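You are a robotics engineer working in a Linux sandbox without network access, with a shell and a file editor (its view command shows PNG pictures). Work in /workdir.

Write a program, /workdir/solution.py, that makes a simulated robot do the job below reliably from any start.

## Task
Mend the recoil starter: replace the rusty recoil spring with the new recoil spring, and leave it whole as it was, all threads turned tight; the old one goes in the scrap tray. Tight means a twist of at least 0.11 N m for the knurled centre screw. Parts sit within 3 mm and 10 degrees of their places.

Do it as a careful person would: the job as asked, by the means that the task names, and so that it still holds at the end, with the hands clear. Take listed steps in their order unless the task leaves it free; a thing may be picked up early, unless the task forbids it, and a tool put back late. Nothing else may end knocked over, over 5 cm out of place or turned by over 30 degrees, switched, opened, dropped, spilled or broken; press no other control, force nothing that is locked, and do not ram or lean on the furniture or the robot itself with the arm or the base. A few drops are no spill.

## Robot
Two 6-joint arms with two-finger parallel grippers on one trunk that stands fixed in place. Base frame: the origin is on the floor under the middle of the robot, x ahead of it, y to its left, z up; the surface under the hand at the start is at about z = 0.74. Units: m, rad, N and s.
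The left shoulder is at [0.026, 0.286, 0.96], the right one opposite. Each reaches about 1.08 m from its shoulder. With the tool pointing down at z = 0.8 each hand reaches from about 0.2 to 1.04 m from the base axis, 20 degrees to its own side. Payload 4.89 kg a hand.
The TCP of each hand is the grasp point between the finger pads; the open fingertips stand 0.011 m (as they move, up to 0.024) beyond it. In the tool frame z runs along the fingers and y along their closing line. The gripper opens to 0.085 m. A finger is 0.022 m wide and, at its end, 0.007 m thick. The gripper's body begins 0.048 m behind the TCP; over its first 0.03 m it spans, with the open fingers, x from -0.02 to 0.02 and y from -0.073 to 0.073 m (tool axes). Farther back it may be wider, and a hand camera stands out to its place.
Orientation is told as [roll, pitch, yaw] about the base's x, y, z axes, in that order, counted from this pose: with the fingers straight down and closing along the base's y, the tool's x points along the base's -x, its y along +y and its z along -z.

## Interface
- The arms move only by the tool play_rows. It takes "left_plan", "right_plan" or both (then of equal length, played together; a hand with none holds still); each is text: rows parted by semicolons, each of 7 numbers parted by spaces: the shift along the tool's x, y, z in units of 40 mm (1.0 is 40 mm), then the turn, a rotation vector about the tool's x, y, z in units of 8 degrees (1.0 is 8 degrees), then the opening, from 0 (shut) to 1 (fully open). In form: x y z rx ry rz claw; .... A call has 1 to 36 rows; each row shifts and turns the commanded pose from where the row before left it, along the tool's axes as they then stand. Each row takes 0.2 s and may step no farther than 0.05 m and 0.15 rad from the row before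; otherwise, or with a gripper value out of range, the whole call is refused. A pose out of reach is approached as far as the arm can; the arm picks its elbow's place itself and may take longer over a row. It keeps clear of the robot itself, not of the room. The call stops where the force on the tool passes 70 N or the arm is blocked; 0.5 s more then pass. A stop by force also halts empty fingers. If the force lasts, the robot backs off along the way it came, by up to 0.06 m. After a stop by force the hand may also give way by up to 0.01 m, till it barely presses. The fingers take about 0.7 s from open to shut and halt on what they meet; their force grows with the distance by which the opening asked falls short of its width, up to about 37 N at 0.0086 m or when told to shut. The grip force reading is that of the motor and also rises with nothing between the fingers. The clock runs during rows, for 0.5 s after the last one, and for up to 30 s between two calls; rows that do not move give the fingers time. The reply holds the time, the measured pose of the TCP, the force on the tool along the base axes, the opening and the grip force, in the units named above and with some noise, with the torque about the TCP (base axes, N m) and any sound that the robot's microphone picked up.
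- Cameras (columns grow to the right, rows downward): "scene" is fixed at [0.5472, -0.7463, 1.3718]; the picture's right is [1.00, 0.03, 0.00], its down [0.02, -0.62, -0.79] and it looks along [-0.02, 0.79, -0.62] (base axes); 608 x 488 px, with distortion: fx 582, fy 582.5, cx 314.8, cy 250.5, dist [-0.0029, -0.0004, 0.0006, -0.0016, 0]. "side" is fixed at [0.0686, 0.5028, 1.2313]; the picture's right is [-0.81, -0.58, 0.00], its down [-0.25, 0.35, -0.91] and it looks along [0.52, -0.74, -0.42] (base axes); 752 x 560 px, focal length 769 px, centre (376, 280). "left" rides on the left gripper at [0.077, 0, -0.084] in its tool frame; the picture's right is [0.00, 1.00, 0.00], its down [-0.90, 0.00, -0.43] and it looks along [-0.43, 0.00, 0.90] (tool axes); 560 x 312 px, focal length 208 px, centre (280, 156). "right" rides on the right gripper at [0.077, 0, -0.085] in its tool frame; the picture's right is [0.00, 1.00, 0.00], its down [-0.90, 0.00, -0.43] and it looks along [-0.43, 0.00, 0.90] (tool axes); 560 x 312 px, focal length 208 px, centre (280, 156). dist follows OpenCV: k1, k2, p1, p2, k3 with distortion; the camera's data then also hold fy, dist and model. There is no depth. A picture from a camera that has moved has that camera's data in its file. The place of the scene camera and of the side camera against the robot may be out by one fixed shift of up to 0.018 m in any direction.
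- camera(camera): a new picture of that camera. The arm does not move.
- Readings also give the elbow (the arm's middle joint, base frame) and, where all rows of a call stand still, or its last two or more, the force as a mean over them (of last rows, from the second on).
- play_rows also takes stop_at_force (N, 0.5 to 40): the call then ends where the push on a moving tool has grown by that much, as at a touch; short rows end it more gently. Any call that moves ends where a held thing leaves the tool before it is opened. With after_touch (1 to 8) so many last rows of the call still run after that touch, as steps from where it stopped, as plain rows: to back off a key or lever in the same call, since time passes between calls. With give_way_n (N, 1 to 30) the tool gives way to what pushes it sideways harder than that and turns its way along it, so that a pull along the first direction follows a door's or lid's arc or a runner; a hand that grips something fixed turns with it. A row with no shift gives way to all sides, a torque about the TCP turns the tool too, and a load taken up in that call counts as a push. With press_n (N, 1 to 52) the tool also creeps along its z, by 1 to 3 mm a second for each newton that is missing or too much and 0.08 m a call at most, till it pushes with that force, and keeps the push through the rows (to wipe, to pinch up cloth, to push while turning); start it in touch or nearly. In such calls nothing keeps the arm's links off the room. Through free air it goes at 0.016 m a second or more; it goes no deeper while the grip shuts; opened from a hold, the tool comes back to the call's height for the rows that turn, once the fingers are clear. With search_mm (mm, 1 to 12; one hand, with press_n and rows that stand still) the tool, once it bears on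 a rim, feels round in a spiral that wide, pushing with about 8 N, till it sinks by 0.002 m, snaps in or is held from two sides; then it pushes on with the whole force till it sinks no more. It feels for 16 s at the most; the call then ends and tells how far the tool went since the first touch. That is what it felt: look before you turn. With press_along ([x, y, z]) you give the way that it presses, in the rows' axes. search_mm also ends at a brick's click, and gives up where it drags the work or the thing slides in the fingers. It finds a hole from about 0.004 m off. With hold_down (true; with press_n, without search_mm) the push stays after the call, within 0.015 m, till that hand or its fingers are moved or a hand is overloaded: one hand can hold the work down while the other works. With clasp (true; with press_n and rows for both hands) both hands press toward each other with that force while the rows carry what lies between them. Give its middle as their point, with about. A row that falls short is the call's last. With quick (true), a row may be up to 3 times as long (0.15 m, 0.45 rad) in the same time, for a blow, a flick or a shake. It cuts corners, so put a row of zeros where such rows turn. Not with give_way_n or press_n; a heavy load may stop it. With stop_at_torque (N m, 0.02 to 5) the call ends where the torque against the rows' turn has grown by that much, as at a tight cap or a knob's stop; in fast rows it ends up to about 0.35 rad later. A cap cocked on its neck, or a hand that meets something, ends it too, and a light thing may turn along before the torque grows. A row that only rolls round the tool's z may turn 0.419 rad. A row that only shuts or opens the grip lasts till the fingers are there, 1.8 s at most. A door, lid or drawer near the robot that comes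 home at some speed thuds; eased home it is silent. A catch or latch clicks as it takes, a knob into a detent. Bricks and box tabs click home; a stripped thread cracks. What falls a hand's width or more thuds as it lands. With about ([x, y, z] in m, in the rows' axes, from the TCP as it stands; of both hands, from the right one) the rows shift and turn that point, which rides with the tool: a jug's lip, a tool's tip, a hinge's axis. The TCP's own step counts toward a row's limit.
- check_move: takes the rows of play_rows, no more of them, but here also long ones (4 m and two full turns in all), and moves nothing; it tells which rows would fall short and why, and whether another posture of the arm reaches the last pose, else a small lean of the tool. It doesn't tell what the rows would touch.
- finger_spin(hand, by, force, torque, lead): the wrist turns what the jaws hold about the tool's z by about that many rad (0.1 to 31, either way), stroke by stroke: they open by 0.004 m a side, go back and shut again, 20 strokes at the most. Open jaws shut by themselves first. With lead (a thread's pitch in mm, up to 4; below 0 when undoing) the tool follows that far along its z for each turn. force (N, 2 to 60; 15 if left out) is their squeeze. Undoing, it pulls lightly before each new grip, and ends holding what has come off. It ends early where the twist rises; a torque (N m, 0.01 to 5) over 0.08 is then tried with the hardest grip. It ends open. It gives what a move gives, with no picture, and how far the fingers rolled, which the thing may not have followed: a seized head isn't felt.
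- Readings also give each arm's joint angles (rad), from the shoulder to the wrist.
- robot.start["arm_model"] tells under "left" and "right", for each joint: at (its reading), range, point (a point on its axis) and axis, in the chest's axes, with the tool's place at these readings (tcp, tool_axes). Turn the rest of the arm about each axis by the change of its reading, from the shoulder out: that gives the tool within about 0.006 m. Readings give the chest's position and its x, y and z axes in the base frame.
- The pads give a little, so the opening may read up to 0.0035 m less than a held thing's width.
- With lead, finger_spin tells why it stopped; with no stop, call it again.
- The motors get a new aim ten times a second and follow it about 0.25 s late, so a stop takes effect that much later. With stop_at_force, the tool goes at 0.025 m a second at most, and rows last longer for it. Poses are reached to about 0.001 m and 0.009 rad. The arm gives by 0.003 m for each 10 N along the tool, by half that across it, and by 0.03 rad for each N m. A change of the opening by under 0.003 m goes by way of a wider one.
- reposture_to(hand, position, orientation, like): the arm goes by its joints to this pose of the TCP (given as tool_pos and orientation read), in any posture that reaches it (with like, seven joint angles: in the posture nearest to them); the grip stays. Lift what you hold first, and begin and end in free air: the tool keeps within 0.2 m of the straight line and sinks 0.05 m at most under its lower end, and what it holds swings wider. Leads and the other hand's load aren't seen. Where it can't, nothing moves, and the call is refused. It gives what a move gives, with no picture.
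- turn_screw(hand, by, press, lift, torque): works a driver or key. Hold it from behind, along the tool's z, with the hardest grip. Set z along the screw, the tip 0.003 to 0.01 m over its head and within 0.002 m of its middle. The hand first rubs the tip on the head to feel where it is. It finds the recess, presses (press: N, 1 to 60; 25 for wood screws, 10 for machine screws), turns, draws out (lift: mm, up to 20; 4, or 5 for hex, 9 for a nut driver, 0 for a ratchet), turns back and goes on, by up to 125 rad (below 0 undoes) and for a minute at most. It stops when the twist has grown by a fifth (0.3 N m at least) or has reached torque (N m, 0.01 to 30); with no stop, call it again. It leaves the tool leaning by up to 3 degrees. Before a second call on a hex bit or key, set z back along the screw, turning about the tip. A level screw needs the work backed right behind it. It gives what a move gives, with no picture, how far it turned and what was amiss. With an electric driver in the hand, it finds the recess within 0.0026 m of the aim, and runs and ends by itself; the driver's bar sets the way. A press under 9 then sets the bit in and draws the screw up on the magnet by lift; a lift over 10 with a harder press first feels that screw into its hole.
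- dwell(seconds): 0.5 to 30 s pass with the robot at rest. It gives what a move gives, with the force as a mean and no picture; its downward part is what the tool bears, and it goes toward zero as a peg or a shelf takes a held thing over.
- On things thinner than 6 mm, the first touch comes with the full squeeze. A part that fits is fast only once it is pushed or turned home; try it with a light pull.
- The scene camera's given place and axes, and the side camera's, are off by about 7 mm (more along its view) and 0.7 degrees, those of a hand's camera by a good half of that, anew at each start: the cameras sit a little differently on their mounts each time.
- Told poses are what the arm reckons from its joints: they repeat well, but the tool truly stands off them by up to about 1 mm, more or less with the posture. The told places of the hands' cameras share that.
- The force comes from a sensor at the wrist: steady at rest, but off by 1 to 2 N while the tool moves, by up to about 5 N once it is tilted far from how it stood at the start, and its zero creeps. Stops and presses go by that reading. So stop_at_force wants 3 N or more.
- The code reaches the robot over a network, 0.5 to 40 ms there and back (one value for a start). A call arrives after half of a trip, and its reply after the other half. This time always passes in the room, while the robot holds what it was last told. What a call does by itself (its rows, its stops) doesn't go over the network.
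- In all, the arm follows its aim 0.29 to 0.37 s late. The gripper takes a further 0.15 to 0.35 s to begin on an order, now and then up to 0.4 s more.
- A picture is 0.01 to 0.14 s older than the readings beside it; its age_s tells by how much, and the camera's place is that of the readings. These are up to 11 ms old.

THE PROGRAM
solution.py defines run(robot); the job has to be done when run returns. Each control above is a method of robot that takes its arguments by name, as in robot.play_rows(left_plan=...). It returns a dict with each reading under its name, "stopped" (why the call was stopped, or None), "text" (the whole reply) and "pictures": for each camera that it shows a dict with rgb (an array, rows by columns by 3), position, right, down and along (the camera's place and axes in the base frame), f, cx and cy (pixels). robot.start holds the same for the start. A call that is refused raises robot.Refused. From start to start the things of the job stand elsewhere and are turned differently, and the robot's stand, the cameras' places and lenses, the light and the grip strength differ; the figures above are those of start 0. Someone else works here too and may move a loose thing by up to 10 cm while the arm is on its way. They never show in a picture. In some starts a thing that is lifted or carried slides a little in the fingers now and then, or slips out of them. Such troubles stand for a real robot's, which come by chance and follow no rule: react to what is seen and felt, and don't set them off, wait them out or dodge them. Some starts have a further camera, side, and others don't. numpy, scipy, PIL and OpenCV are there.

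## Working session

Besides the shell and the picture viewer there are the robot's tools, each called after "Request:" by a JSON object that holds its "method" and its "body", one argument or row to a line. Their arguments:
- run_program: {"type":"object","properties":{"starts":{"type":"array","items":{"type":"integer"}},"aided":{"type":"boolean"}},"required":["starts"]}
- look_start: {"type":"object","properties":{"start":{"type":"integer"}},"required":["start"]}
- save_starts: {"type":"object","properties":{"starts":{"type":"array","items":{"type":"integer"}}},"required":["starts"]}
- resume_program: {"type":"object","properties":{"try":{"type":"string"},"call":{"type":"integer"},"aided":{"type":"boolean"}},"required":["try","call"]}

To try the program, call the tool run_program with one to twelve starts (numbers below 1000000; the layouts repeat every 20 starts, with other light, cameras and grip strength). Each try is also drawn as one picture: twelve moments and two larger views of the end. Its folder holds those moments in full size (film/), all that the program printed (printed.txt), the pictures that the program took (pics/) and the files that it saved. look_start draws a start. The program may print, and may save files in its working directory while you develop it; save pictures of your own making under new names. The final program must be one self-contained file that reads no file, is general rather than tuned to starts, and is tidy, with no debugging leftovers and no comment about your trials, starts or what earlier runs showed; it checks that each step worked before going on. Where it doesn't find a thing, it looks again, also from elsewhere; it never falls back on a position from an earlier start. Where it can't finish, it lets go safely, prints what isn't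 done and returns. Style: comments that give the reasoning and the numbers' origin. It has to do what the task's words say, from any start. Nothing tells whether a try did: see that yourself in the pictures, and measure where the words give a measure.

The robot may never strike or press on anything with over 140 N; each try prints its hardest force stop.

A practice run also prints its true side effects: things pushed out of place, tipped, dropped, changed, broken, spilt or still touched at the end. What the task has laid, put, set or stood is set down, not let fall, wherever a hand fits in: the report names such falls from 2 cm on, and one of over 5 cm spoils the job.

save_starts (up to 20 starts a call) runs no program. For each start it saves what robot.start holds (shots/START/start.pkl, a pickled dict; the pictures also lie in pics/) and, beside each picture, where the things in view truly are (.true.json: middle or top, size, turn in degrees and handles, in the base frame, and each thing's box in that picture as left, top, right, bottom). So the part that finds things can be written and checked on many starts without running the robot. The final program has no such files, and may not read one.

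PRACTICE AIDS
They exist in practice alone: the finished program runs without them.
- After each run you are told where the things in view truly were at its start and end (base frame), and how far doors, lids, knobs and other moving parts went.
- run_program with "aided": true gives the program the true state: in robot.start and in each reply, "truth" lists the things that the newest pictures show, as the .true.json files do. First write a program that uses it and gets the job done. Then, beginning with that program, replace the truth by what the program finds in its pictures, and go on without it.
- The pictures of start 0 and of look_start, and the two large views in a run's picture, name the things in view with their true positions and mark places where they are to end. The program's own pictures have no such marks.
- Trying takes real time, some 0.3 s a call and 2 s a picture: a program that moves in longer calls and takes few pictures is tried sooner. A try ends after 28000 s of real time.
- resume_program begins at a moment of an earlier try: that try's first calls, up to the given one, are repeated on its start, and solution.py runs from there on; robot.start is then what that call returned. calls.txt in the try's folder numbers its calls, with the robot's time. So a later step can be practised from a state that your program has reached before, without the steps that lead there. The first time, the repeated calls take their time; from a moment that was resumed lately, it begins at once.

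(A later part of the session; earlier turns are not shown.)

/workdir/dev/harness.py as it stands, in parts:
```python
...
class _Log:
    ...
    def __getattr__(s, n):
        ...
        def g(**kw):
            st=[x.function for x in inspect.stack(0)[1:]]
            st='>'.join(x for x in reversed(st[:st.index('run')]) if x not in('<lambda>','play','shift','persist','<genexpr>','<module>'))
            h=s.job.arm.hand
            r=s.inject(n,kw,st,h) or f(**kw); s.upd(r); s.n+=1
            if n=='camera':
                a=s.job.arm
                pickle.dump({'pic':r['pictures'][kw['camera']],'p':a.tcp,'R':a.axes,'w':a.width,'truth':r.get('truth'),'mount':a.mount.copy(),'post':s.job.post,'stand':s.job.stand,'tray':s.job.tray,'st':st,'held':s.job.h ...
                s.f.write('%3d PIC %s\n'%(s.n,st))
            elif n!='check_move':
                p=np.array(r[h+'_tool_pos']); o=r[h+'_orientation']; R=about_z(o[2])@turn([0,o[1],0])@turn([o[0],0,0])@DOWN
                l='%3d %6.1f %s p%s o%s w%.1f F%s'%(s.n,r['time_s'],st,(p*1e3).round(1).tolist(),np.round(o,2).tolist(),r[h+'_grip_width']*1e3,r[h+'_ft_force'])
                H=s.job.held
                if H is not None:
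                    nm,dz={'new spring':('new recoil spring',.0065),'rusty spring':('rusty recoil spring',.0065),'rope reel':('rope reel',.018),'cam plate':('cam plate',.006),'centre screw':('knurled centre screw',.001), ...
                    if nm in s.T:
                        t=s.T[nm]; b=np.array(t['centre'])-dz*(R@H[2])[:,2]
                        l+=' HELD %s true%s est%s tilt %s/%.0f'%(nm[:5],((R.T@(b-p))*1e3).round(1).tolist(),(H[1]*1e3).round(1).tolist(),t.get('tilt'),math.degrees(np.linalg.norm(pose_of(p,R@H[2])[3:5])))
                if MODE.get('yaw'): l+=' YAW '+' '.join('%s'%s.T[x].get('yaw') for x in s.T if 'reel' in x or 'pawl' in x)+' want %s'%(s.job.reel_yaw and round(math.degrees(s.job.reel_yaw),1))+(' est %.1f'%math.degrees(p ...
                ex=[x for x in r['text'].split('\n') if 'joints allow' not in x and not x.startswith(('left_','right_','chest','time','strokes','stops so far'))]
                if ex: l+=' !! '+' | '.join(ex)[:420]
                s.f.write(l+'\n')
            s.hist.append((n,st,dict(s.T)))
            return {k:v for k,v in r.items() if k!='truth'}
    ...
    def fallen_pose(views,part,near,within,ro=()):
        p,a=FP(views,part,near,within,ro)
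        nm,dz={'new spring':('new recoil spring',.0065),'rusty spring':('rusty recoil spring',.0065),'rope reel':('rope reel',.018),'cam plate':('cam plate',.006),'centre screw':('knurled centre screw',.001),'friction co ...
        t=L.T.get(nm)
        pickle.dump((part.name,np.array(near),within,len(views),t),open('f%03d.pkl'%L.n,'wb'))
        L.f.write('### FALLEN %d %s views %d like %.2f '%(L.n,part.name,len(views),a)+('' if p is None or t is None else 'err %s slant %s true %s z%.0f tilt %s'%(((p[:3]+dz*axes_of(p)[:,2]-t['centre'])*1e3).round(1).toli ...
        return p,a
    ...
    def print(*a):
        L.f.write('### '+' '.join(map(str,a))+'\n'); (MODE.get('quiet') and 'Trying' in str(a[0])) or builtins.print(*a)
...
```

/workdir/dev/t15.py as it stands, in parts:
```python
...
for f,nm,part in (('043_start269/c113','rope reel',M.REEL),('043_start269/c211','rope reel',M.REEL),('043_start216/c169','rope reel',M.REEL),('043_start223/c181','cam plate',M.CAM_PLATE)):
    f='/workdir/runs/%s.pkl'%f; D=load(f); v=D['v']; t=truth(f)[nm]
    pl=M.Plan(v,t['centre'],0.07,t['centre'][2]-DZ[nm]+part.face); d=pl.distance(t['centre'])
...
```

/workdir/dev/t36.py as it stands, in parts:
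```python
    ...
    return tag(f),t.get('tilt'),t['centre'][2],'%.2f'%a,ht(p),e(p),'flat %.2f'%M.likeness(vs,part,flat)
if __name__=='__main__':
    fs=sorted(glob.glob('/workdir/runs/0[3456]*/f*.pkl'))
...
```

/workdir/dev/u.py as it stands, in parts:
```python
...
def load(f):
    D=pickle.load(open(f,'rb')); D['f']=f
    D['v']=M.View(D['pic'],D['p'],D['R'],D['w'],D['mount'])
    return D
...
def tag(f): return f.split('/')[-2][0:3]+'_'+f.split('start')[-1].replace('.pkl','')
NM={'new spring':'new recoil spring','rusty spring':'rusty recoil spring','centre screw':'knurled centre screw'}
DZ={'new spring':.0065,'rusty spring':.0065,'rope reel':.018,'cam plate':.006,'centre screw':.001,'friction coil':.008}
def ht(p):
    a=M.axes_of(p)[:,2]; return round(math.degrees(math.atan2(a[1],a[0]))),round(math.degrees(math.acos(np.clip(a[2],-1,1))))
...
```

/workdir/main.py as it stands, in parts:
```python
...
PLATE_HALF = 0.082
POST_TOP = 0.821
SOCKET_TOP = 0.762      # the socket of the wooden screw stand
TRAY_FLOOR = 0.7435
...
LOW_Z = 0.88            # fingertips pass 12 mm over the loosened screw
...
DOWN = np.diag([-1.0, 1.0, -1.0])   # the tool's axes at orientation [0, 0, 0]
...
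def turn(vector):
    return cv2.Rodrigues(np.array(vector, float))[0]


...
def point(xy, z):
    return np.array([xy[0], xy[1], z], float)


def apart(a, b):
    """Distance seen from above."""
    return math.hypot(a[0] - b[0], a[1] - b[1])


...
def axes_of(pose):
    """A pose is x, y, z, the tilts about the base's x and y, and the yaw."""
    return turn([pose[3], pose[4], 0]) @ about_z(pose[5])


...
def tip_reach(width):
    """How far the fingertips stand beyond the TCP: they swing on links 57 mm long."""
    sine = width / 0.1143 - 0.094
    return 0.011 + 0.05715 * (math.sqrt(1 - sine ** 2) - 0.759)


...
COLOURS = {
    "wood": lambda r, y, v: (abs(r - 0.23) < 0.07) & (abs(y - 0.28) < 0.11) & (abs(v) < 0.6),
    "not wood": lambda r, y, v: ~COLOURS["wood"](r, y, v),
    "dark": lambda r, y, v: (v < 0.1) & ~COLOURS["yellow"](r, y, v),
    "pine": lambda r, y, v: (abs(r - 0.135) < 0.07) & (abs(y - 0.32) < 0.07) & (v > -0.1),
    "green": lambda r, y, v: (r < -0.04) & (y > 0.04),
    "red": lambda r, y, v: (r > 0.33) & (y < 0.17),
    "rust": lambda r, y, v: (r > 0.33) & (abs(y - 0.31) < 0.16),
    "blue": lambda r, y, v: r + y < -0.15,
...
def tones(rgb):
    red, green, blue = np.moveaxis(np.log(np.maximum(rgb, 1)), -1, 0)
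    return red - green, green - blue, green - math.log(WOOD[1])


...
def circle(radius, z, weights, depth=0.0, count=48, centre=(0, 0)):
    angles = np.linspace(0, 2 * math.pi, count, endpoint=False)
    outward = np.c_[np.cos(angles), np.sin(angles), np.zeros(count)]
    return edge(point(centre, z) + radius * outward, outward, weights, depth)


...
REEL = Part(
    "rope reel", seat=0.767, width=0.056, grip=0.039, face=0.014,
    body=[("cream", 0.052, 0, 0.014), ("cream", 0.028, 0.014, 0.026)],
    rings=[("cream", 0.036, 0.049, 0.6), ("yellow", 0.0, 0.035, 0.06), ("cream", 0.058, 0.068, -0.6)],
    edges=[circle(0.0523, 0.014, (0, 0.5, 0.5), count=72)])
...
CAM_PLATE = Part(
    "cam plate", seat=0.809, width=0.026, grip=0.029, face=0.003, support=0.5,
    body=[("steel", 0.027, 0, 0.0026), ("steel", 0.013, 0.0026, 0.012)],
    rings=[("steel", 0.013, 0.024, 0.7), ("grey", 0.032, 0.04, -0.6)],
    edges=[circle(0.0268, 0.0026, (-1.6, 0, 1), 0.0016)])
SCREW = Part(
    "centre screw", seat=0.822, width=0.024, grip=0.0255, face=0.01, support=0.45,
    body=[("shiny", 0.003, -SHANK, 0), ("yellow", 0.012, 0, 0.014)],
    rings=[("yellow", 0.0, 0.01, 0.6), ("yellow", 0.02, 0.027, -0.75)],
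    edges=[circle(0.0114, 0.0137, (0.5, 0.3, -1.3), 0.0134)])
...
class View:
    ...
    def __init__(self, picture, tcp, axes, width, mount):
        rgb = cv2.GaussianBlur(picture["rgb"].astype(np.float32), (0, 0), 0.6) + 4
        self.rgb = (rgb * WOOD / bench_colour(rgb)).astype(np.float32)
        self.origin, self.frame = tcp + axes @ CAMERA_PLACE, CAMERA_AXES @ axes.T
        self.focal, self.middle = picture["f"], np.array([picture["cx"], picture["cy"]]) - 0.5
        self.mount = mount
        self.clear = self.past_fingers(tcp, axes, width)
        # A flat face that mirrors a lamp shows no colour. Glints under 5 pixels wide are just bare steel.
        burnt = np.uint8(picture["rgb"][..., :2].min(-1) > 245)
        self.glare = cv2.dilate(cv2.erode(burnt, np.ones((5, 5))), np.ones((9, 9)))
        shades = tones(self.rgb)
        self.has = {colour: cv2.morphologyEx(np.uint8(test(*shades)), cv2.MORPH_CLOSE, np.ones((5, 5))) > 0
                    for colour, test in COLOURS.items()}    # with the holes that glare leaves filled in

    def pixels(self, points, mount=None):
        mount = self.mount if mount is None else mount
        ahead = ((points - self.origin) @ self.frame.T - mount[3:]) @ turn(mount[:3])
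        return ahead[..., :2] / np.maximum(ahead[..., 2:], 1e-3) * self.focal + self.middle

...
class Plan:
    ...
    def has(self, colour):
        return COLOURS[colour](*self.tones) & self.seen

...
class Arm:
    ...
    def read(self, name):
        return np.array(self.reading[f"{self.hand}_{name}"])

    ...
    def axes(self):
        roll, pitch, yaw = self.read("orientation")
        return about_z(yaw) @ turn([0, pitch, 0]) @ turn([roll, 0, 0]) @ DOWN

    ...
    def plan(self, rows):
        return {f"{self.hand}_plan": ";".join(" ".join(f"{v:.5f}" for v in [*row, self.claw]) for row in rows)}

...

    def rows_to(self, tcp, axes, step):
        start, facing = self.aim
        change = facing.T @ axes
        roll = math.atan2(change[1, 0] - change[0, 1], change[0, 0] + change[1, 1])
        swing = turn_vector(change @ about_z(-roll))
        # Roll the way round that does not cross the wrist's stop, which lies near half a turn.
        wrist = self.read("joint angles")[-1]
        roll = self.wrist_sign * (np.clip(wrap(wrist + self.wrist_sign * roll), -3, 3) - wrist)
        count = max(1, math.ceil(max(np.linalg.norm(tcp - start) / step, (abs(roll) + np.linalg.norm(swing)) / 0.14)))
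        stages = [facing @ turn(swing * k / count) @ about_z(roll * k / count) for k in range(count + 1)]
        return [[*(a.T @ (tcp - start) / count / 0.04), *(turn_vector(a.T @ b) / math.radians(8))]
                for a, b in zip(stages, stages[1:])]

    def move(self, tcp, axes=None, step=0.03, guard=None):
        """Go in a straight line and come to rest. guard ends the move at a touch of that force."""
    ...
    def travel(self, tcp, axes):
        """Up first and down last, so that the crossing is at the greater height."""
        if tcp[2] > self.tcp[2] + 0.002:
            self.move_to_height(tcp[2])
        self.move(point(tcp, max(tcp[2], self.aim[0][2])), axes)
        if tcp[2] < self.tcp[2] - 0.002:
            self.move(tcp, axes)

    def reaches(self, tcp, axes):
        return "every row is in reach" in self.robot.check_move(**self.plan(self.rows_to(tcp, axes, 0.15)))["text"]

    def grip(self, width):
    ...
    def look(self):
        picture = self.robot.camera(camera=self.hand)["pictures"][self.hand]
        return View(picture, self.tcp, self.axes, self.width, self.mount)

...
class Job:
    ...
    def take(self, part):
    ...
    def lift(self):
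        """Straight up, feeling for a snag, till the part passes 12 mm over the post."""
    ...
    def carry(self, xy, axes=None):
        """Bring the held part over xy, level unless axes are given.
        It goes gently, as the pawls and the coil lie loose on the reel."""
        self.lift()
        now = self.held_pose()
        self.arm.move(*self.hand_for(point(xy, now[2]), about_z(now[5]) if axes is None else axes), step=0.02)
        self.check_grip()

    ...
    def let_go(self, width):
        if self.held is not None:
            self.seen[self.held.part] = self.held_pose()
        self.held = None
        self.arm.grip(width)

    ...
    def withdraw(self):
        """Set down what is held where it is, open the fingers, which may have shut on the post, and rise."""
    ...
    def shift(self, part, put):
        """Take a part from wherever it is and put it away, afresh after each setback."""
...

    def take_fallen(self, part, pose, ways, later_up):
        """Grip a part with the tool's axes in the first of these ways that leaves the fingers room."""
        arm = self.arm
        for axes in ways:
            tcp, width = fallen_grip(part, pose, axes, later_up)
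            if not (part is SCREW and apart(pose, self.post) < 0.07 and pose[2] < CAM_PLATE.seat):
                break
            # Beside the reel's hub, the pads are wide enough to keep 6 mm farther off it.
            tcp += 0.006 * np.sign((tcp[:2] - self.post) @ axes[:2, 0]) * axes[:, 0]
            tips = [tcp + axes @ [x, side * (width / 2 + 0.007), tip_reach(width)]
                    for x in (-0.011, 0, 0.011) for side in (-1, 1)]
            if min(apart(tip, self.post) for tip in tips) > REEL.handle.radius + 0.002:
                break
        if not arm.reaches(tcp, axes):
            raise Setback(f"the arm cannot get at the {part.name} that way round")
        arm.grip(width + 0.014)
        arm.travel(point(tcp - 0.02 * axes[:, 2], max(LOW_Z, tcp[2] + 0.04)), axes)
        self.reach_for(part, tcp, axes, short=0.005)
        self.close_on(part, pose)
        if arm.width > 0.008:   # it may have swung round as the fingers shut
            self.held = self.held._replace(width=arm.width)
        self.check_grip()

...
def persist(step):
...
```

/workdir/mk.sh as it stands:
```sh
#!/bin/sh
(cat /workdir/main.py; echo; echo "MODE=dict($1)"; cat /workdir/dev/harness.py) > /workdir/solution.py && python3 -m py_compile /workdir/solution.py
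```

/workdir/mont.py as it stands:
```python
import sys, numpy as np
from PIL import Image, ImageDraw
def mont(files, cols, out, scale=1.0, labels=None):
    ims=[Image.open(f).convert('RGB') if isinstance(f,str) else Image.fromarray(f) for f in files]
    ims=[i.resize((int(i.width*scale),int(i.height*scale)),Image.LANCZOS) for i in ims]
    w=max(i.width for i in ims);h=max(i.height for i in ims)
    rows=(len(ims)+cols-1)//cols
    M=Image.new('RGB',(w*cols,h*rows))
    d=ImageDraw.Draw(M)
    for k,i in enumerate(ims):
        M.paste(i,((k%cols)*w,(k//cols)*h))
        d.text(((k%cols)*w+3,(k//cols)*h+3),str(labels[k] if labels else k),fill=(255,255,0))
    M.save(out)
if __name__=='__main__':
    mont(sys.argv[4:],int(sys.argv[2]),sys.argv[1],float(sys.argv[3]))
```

View /tmp/a.png

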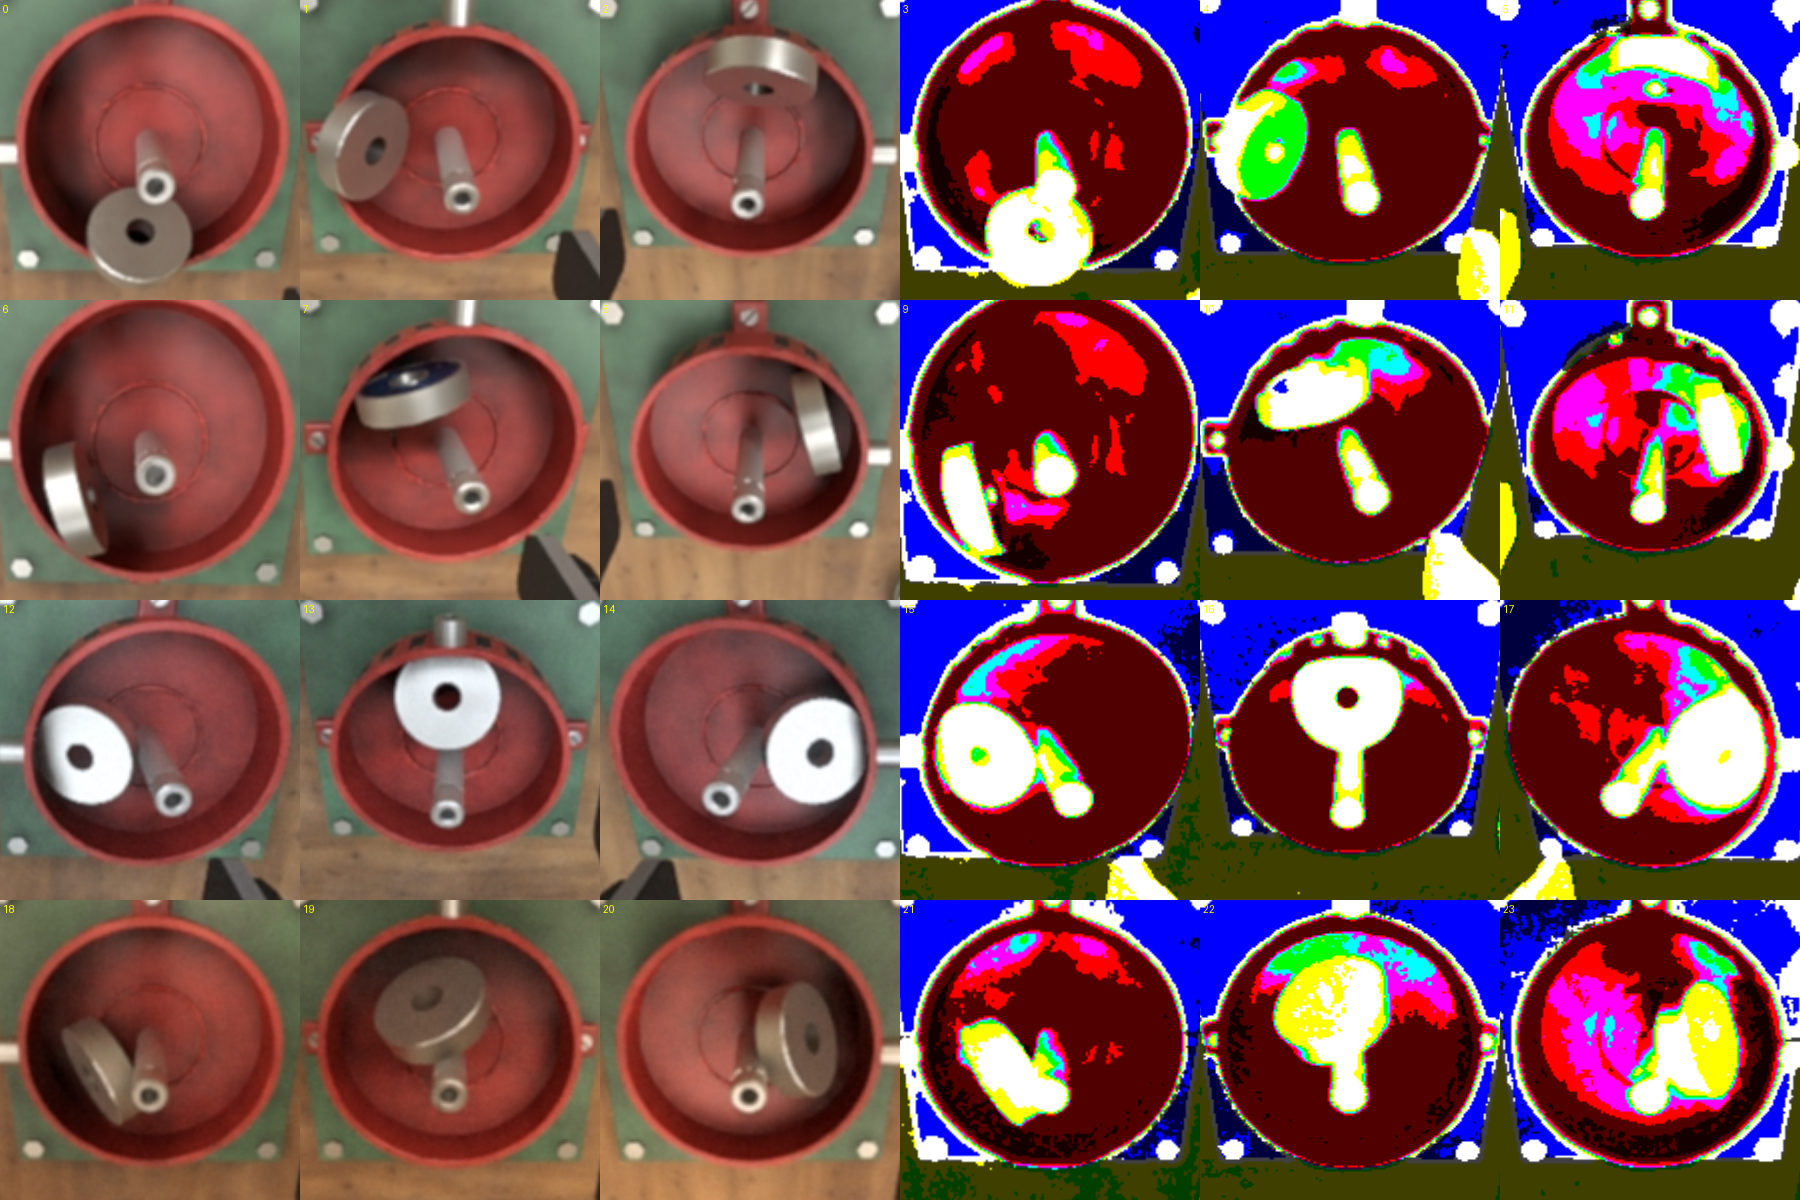

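```bash
cd /workdir/dev; cat > t39.py <<'E'
from u import *
from multiprocessing import Pool
def veil(v,post,mode):
    def hull(*cs): return cv2.convexHull(np.round(v.pixels(np.concatenate([M.circle(r,z,(0,0,0),centre=post).points for r,z in cs]))).astype(np.int32))
    if 'w' in mode:
        wall=np.zeros_like(v.glare)
        cv2.fillConvexPoly(wall,hull((0.062,0.782),(0.062,0.76)),1)
        cv2.fillConvexPoly(wall,hull((0.056,0.782)),0)
        v.glare|=wall
    if 'c' in mode:
        r,y,_=M.tones(v.rgb)
        v.glare|=np.uint8((r>0.13)&(r<0.52)&(y<0.17))
    if 'p' in mode:
        cv2.fillConvexPoly(v.clear,hull((0.007,0.754),(0.007,0.821)),0)
    if 'q' in mode:
        m=np.zeros_like(v.glare); cv2.fillConvexPoly(m,hull((0.008,0.754),(0.008,0.821)),1)
        v.glare|=m; v.has['shiny']&=m==0
def one(f):
    name,near,within,nv,t=pickle.load(open(f,'rb')); d=f[:f.rindex('/')]; n=int(f[-7:-4])
    if name!='new spring' or within>0.2: return
    cs=[c for c in sorted(glob.glob(d+'/c*.pkl')) if int(c[-7:-4])<=n][-3:]
    part=M.NEW_SPRING; s='%s tilt %s'%(tag(f),t.get('tilt'))
    for mode in sys.argv[2].split(','):
        Ds=[load(c) for c in cs]; vs=[D['v'] for D in Ds]
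        if M.apart(t['centre'],Ds[0]['post'])>0.08: return
        for v in vs: veil(v,Ds[0]['post'],mode)
        p,a=M.fallen_pose(vs,part,np.array(t['centre']),0.06)
        s+=' | %s %.2f %s %s'%(mode,a,ht(p),((p[:3]+.0065*M.axes_of(p)[:,2]-t['centre'])*1e3).round().astype(int).tolist())
    return s
if __name__=='__main__':
    fs=[f for p in sys.argv[1].split(',') for f in sorted(glob.glob('/workdir/runs/%s.pkl'%p))]
    for r in Pool(2).map(one,fs,1):
        if r: print(r)
E
python3 t39.py '064_start302/f*,064_start304/f1*,064_start304/f330,063*/f*' ',w,c,wc,wcp,wcq'
```

```text
064_302/f159 tilt 127 |  0.63 (-96, 110) [-1, -6, -11] | w 0.67 (-102, 111) [-1, -7, -12] | c 0.89 (-96, 124) [0, -1, -5] | wc 0.90 (-92, 124) [0, -1, -5] | wcp 0.93 (-92, 123) [0, -2, -7] | wcq 0.93 (-95, 123) [0, -2, -7]
064_302/f179 tilt 127 |  0.67 (-99, 115) [0, -3, -9] | w 0.71 (-101, 118) [0, -4, -13] | c 0.87 (-95, 122) [0, -1, -6] | wc 0.89 (-94, 122) [0, -2, -8] | wcp 0.91 (-92, 123) [0, -2, -8] | wcq 0.91 (-94, 122) [0, -2, -8]
064_302/f194 tilt 127 |  0.65 (-101, 114) [-1, -4, -12] | w 0.69 (-105, 114) [-1, -5, -13] | c 0.88 (-96, 124) [0, -1, -4] | wc 0.90 (-96, 122) [0, -2, -6] | wcp 0.92 (-95, 124) [0, -1, -6] | wcq 0.93 (-98, 124) [0, -1, -5]
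064_302/f211 tilt 90 |  0.67 (-165, 90) [-1, 0, 2] | w 0.72 (-168, 88) [-2, -2, 4] | c 0.78 (-163, 86) [-2, 0, 3] | wc 0.82 (-165, 82) [-4, -1, 2] | wcp 0.83 (-165, 83) [-4, -1, 3] | wcq 0.83 (-165, 83) [-4, -1, 4]
064_304/f167 tilt 155 |  0.80 (10, 134) [-2, 0, 4] | w 0.84 (11, 136) [-3, 0, 4] | c 0.84 (11, 137) [-2, 1, 5] | wc 0.87 (11, 136) [-3, 0, 5] | wcp 0.91 (13, 139) [-2, 0, 5] | wcq 0.92 (9, 137) [-2, 0, 5]
064_304/f194 tilt 155 |  0.79 (9, 137) [-2, 0, 3] | w 0.82 (10, 138) [-2, 0, 3] | c 0.84 (12, 138) [-2, 0, 4] | wc 0.87 (9, 138) [-2, 0, 4] | wcp 0.91 (11, 141) [-1, 0, 4] | wcq 0.92 (14, 141) [-1, 0, 4]
064_304/f330 tilt 155 |  0.81 (-3, 136) [-3, 1, 4] | w 0.84 (-2, 137) [-3, 1, 4] | c 0.85 (-2, 137) [-3, 1, 5] | wc 0.88 (-2, 136) [-3, 1, 5] | wcp 0.93 (-2, 139) [-2, 1, 5] | wcq 0.94 (0, 139) [-3, 1, 5]
063_464/f024 tilt 119 |  0.80 (22, 120) [-1, 0, -1] | w 0.80 (22, 120) [-1, 0, -1] | c 0.86 (22, 121) [-2, 0, -1] | wc 0.86 (22, 121) [-2, 0, -1] | wcp 0.98 (23, 122) [-2, 0, -1] | wcq 0.98 (23, 121) [-1, 0, -1]
063_464/f030 tilt 119 |  0.78 (23, 120) [-1, 0, -1] | w 0.78 (23, 120) [-1, 0, -1] | c 0.85 (27, 123) [-2, 1, 0] | wc 0.85 (26, 123) [-1, 0, 0] | wcp 0.93 (25, 121) [-1, 0, -1] | wcq 0.94 (26, 121) [-2, 0, -1]
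```

```bash
cd /workdir; python3 - <<'E'
s=open('main.py').read()
def rep(a,b,n=1):
    global s
    assert s.count(a)==n,(s.count(a),a)
    s=s.replace(a,b)
rep('''POST_TOP = 0.821
''','''POST_TOP = 0.821
''')
rep('''        # A flat face that mirrors a lamp shows no colour. Glints under 5 pixels wide are just bare steel.
        burnt = np.uint8(picture["rgb"][..., :2].min(-1) > 245)
        self.glare = cv2.dilate(cv2.erode(burnt, np.ones((5, 5))), np.ones((9, 9)))
        shades = tones(self.rgb)
        self.has = {colour: cv2.morphologyEx(np.uint8(test(*shades)), cv2.MORPH_CLOSE, np.ones((5, 5))) > 0
                    for colour, test in COLOURS.items()}    # with the holes that glare leaves filled in
''','''        shades = tones(self.rgb)
        self.has = {colour: cv2.morphologyEx(np.uint8(test(*shades)), cv2.MORPH_CLOSE, np.ones((5, 5))) > 0
                    for colour, test in COLOURS.items()}    # with the holes that glare leaves filled in
        # A flat face that mirrors a lamp or the red housing does not show its own colour.
        # Glints under 5 pixels wide are just bare steel.
        burnt = np.uint8(picture["rgb"][..., :2].min(-1) > 245)
        self.glare = cv2.dilate(cv2.erode(burnt, np.ones((5, 5))), np.ones((9, 9))) | self.has["pale red"]
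''')
rep('''    "rust": lambda''','''    "pale red": lambda r, y, v: (abs(r - 0.39) < 0.13) & (y < 0.17),
    "rust": lambda''')
rep('''    def rows_to(self, tcp, axes, step):''','''    def rows_to(self, tcp, axes, step, angle=0.14):''')
rep('''(abs(roll) + np.linalg.norm(swing)) / 0.14)))''','''(abs(roll) + np.linalg.norm(swing)) / angle)))''')
rep('''        return "every row is in reach" in self.robot.check_move(**self.plan(self.rows_to(tcp, axes, 0.15)))["text"]
''','''        rows = self.rows_to(tcp, axes, 0.15, 0.3)   # long rows, so that any move fits into one call
        return "every row is in reach" in self.robot.check_move(**self.plan(rows))["text"]
''')
rep('''    def take_fallen(self, part, pose, ways, later_up):''','''    def finger_room(self, tcp, axes, width):
        """How far fingertips opened for this width stay from what stands up in the starter, up to 3 mm."""
        reel_is_on = apart(self.seen[REEL], self.post) < 0.003
        # Inner radius, outer radius and top of the housing's wall, of the post and of the reel's hub and pawls.
        rings = [(0.058, 0.062, 0.782), (0, 0.007, POST_TOP)] + reel_is_on * [(0, REEL.handle.radius, 0.806)]
        room = 0.003
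        for side in (-1, 1):
            tip = tcp + [[x, side * (width / 2 + y), tip_reach(width)]
                         for x in (-0.011, 0, 0.011) for y in (0.007, 0.014)] @ axes.T
            out = np.linalg.norm(tip[:, :2] - self.post, axis=1)
            for inner, outer, top in rings:
                room = min(room, max(inner - out.max(), out.min() - outer, tip[:, 2].min() - top))
        return room

    def take_fallen(self, part, pose, ways, later_up):''')
rep('''            if not (part is SCREW and apart(pose, self.post) < 0.07 and pose[2] < CAM_PLATE.seat):
                break
            # Beside the reel's hub, the pads are wide enough to keep 6 mm farther off it.
            tcp += 0.006 * np.sign((tcp[:2] - self.post) @ axes[:2, 0]) * axes[:, 0]
            tips = [tcp + axes @ [x, side * (width / 2 + 0.007), tip_reach(width)]
                    for x in (-0.011, 0, 0.011) for side in (-1, 1)]
            if min(apart(tip, self.post) for tip in tips) > REEL.handle.radius + 0.002:
                break
''','''            # The pads are wide enough to stand off its middle by half its radius.
            places = [tcp + eighths / 8 * part.radius * axes[:, 0] for eighths in sorted(range(-4, 5), key=abs)]
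            rooms = [self.finger_room(place, axes, width) for place in places]
            tcp = places[np.argmax(rooms)]
            if max(rooms) > 0:
                break
''')
open('main.py','w').write(s)
E
cat >> dev/harness.py <<'E'
def cycle(j,part,n,lo,hi,tip,put='onto_post'):
    import random
    L=j.arm.robot
    for i in range(n):
        persist(lambda:(j.withdraw(),j.take(part),j.lift()))
        a=random.uniform(0,6.283); r=random.uniform(lo,hi)
        j.carry(j.post+r*np.array([math.cos(a),math.sin(a)]))
        j.arm.move(j.arm.aim[0],j.arm.aim[1]@turn([random.uniform(-tip,tip),random.uniform(-tip,tip),0]))
        j.let_go(part.width+0.005); L.dwell(seconds=1.5)
        j.arm.travel(point(j.arm.tcp,LOW_Z),DOWN); j.arm.look()
        t=L.T[{'new spring':'new recoil spring','rusty spring':'rusty recoil spring','centre screw':'knurled centre screw'}.get(part.name,part.name)]
        L.f.write('### CYCLE call %d off %.0f -> r %.0f z%.0f tilt %s\n'%(L.n,r*1e3,apart(t['centre'],j.post)*1e3,t['centre'][2]*1e3,t.get('tilt')))
        j.shift(part,getattr(j,put))
E
./mk.sh "quiet=1, steps=[0,1,2,3,4,5,6,'cycle(j,NEW_SPRING,4,0.006,0.055,0.2)']"
```

```text
(no output)
```

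Request:
{"method": "run_program", "body": {
  "starts": [306,307,308,309],
  "aided": true
}}

```text
start 306: the program ran to its end; ended at 703 s after 269 calls; force stops 0; side effects: none; picture: runs/065_start306/film.png
truly, at the start (base frame, m): new recoil spring middle [0.386, 0.041, 0.747], turned -140.0 degrees; rope reel middle [0.56, 0.17, 0.785], turned -90.0 degrees; yellow starter pawl middle [0.56, 0.152, 0.8], turned -90.0 degrees; yellow starter pawl middle [0.56, 0.188, 0.8], turned 90.0 degrees; cam plate middle [0.56, 0.17, 0.815], turned -90.0 degrees; knurled centre screw middle [0.56, 0.17, 0.823], turned -90.0 degrees; scrap tray top [0.52, -0.135, 0.744], turned 90.0 degrees; scrap tray middle [0.52, -0.135, 0.754], turned -90.0 degrees; starter leaflet middle [0.867, 0.076, 0.873], turned -107.0 degrees
truly, at the end (base frame, m): new recoil spring middle [0.606, 0.173, 0.779], turned 94.0 degrees; rope reel middle [0.39, 0.265, 0.758], turned -85.0 degrees; yellow starter pawl middle [0.392, 0.246, 0.773], turned -85.0 degrees; yellow starter pawl middle [0.388, 0.283, 0.773], turned 96.0 degrees; friction coil middle [0.39, 0.265, 0.774], turned -85.0 degrees; cam plate middle [0.471, 0.355, 0.746], turned -90.0 degrees; knurled centre screw middle [0.55, 0.005, 0.763], turned -170.0 degrees; rusty recoil spring middle [0.52, -0.135, 0.75], turned -90.0 degrees; scrap tray top [0.52, -0.135, 0.744], turned 90.0 degrees; starter leaflet middle [0.867, 0.076, 0.873], turned -107.0 degrees; scrap tray middle [0.52, -0.135, 0.754], turned -90.0 degrees; bronze pivot bush middle [0.59, -0.52, 0.757], turned -90.0 degrees; bronze pivot bush middle [0.59, -0.47, 0.757], turned -90.0 degrees; rubber damper middle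 [0.648, -0.52, 0.756], turned -90.0 degrees; rubber damper middle [0.648, -0.47, 0.756], turned -90.0 degrees
Stopped: the hand is caught. Not done: cycle(j,NEW_SPRING,4,0.006,0.055,0.2).

start 307: the program ran to its end; ended at 2066 s after 857 calls; force stops 0; side effects: none; picture: runs/065_start307/film.png
truly, at the start (base frame, m): new recoil spring middle [0.473, 0.163, 0.747], turned -139.0 degrees; rope reel middle [0.66, 0.17, 0.785], turned -90.0 degrees; yellow starter pawl middle [0.66, 0.152, 0.8], turned -90.0 degrees; yellow starter pawl middle [0.66, 0.188, 0.8], turned 90.0 degrees; cam plate middle [0.66, 0.17, 0.815], turned -90.0 degrees; knurled centre screw middle [0.66, 0.17, 0.823], turned -90.0 degrees; scrap tray top [0.62, -0.135, 0.744], turned 90.0 degrees; scrap tray middle [0.62, -0.135, 0.754], turned -90.0 degrees
truly, at the end (base frame, m): new recoil spring middle [0.699, 0.188, 0.779], turned 106.0 degrees; rope reel middle [0.495, 0.035, 0.758], turned -90.0 degrees; yellow starter pawl middle [0.495, 0.016, 0.773], turned -90.0 degrees; yellow starter pawl middle [0.495, 0.053, 0.773], turned 90.0 degrees; friction coil middle [0.495, 0.035, 0.774], turned -90.0 degrees; cam plate middle [0.58, 0.354, 0.746], turned -90.0 degrees; knurled centre screw middle [0.65, 0.004, 0.763], turned 11.0 degrees; rusty recoil spring middle [0.62, -0.136, 0.75], turned -90.0 degrees; scrap tray top [0.62, -0.135, 0.744], turned 90.0 degrees; scrap tray middle [0.62, -0.135, 0.754], turned -90.0 degrees; bronze pivot bush middle [0.69, -0.47, 0.757], turned -90.0 degrees; rubber damper middle [0.748, -0.47, 0.756], turned -90.0 degrees; starter leaflet middle [0.931, 0.099, 0.873], turned -87.0 degrees; blue retaining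 cap middle [0.806, -0.47, 0.754], turned -90.0 degrees; bronze pivot bush middle [0.69, -0.52, 0.757], turned -90.0 degrees; rubber damper middle [0.748, -0.52, 0.756], turned -90.0 degrees
Stopped: the new spring is nowhere to be seen within reach. Not done: cycle(j,NEW_SPRING,4,0.006,0.055,0.2).

start 308: the program ran to its end; ended at 1608 s after 751 calls; force stops 0; side effects: none; picture: runs/065_start308/film.png
truly, at the start (base frame, m): new recoil spring middle [0.344, 0.135, 0.747], turned 15.0 degrees; rope reel middle [0.51, 0.22, 0.785], turned -90.0 degrees; yellow starter pawl middle [0.51, 0.202, 0.8], turned -90.0 degrees; yellow starter pawl middle [0.51, 0.238, 0.8], turned 90.0 degrees; cam plate middle [0.51, 0.22, 0.815], turned -90.0 degrees; knurled centre screw middle [0.51, 0.22, 0.823], turned -90.0 degrees; scrap tray top [0.47, -0.085, 0.744], turned 90.0 degrees; starter leaflet middle [0.764, 0.108, 0.873], turned -82.0 degrees; scrap tray middle [0.47, -0.085, 0.754], turned -90.0 degrees
truly, at the end (base frame, m): new recoil spring middle [0.51, 0.22, 0.761], turned -123.0 degrees; rope reel middle [0.339, 0.25, 0.758], turned -90.0 degrees; yellow starter pawl middle [0.339, 0.231, 0.773], turned -90.0 degrees; cam plate middle [0.4, 0.4, 0.746], turned -90.0 degrees; knurled centre screw middle [0.501, 0.055, 0.763], turned 9.0 degrees; rusty recoil spring middle [0.471, -0.086, 0.75], turned -90.0 degrees; scrap tray top [0.47, -0.085, 0.744], turned 90.0 degrees; starter leaflet middle [0.764, 0.108, 0.873], turned -82.0 degrees; scrap tray middle [0.47, -0.085, 0.754], turned -90.0 degrees; bronze pivot bush middle [0.54, -0.47, 0.757], turned -90.0 degrees; bronze pivot bush middle [0.54, -0.42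, 0.757], turned -90.0 degrees; needle bearing middle [0.656, -0.57, 0.773], turned -90.0 degrees; rubber damper middle [0.598, -0.42, 0.756], turned -90.0 degrees
The starter is mended, and the rusty spring is in the scrap tray.

start 309: the program ran to its end; ended at 2025 s after 852 calls; force stops 0; side effects: none; picture: runs/065_start309/film.png
truly, at the start (base frame, m): new recoil spring middle [0.464, -0.01, 0.747], turned -30.0 degrees; rope reel middle [0.56, 0.17, 0.785], turned -90.0 degrees; yellow starter pawl middle [0.56, 0.152, 0.8], turned -90.0 degrees; yellow starter pawl middle [0.56, 0.188, 0.8], turned 90.0 degrees; cam plate middle [0.56, 0.17, 0.815], turned -90.0 degrees; knurled centre screw middle [0.56, 0.17, 0.823], turned -90.0 degrees; scrap tray top [0.52, -0.135, 0.744], turned 90.0 degrees; scrap tray middle [0.52, -0.135, 0.754], turned -90.0 degrees; starter leaflet middle [0.791, 0.112, 0.873], turned -104.0 degrees
truly, at the end (base frame, m): new recoil spring middle [0.603, 0.17, 0.779], turned -99.0 degrees; rope reel middle [0.391, 0.265, 0.758], turned -90.0 degrees; yellow starter pawl middle [0.391, 0.246, 0.773], turned -90.0 degrees; yellow starter pawl middle [0.391, 0.283, 0.773], turned 90.0 degrees; friction coil middle [0.391, 0.265, 0.774], turned -90.0 degrees; cam plate middle [0.471, 0.355, 0.746], turned -90.0 degrees; knurled centre screw middle [0.55, 0.005, 0.763], turned 80.0 degrees; rusty recoil spring middle [0.52, -0.138, 0.75], turned -90.0 degrees; scrap tray top [0.52, -0.135, 0.744], turned 90.0 degrees; starter leaflet middle [0.791, 0.112, 0.873], turned -104.0 degrees
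Stopped: the new spring cannot be set upright. Not done: cycle(j,NEW_SPRING,4,0.006,0.055,0.2).
```

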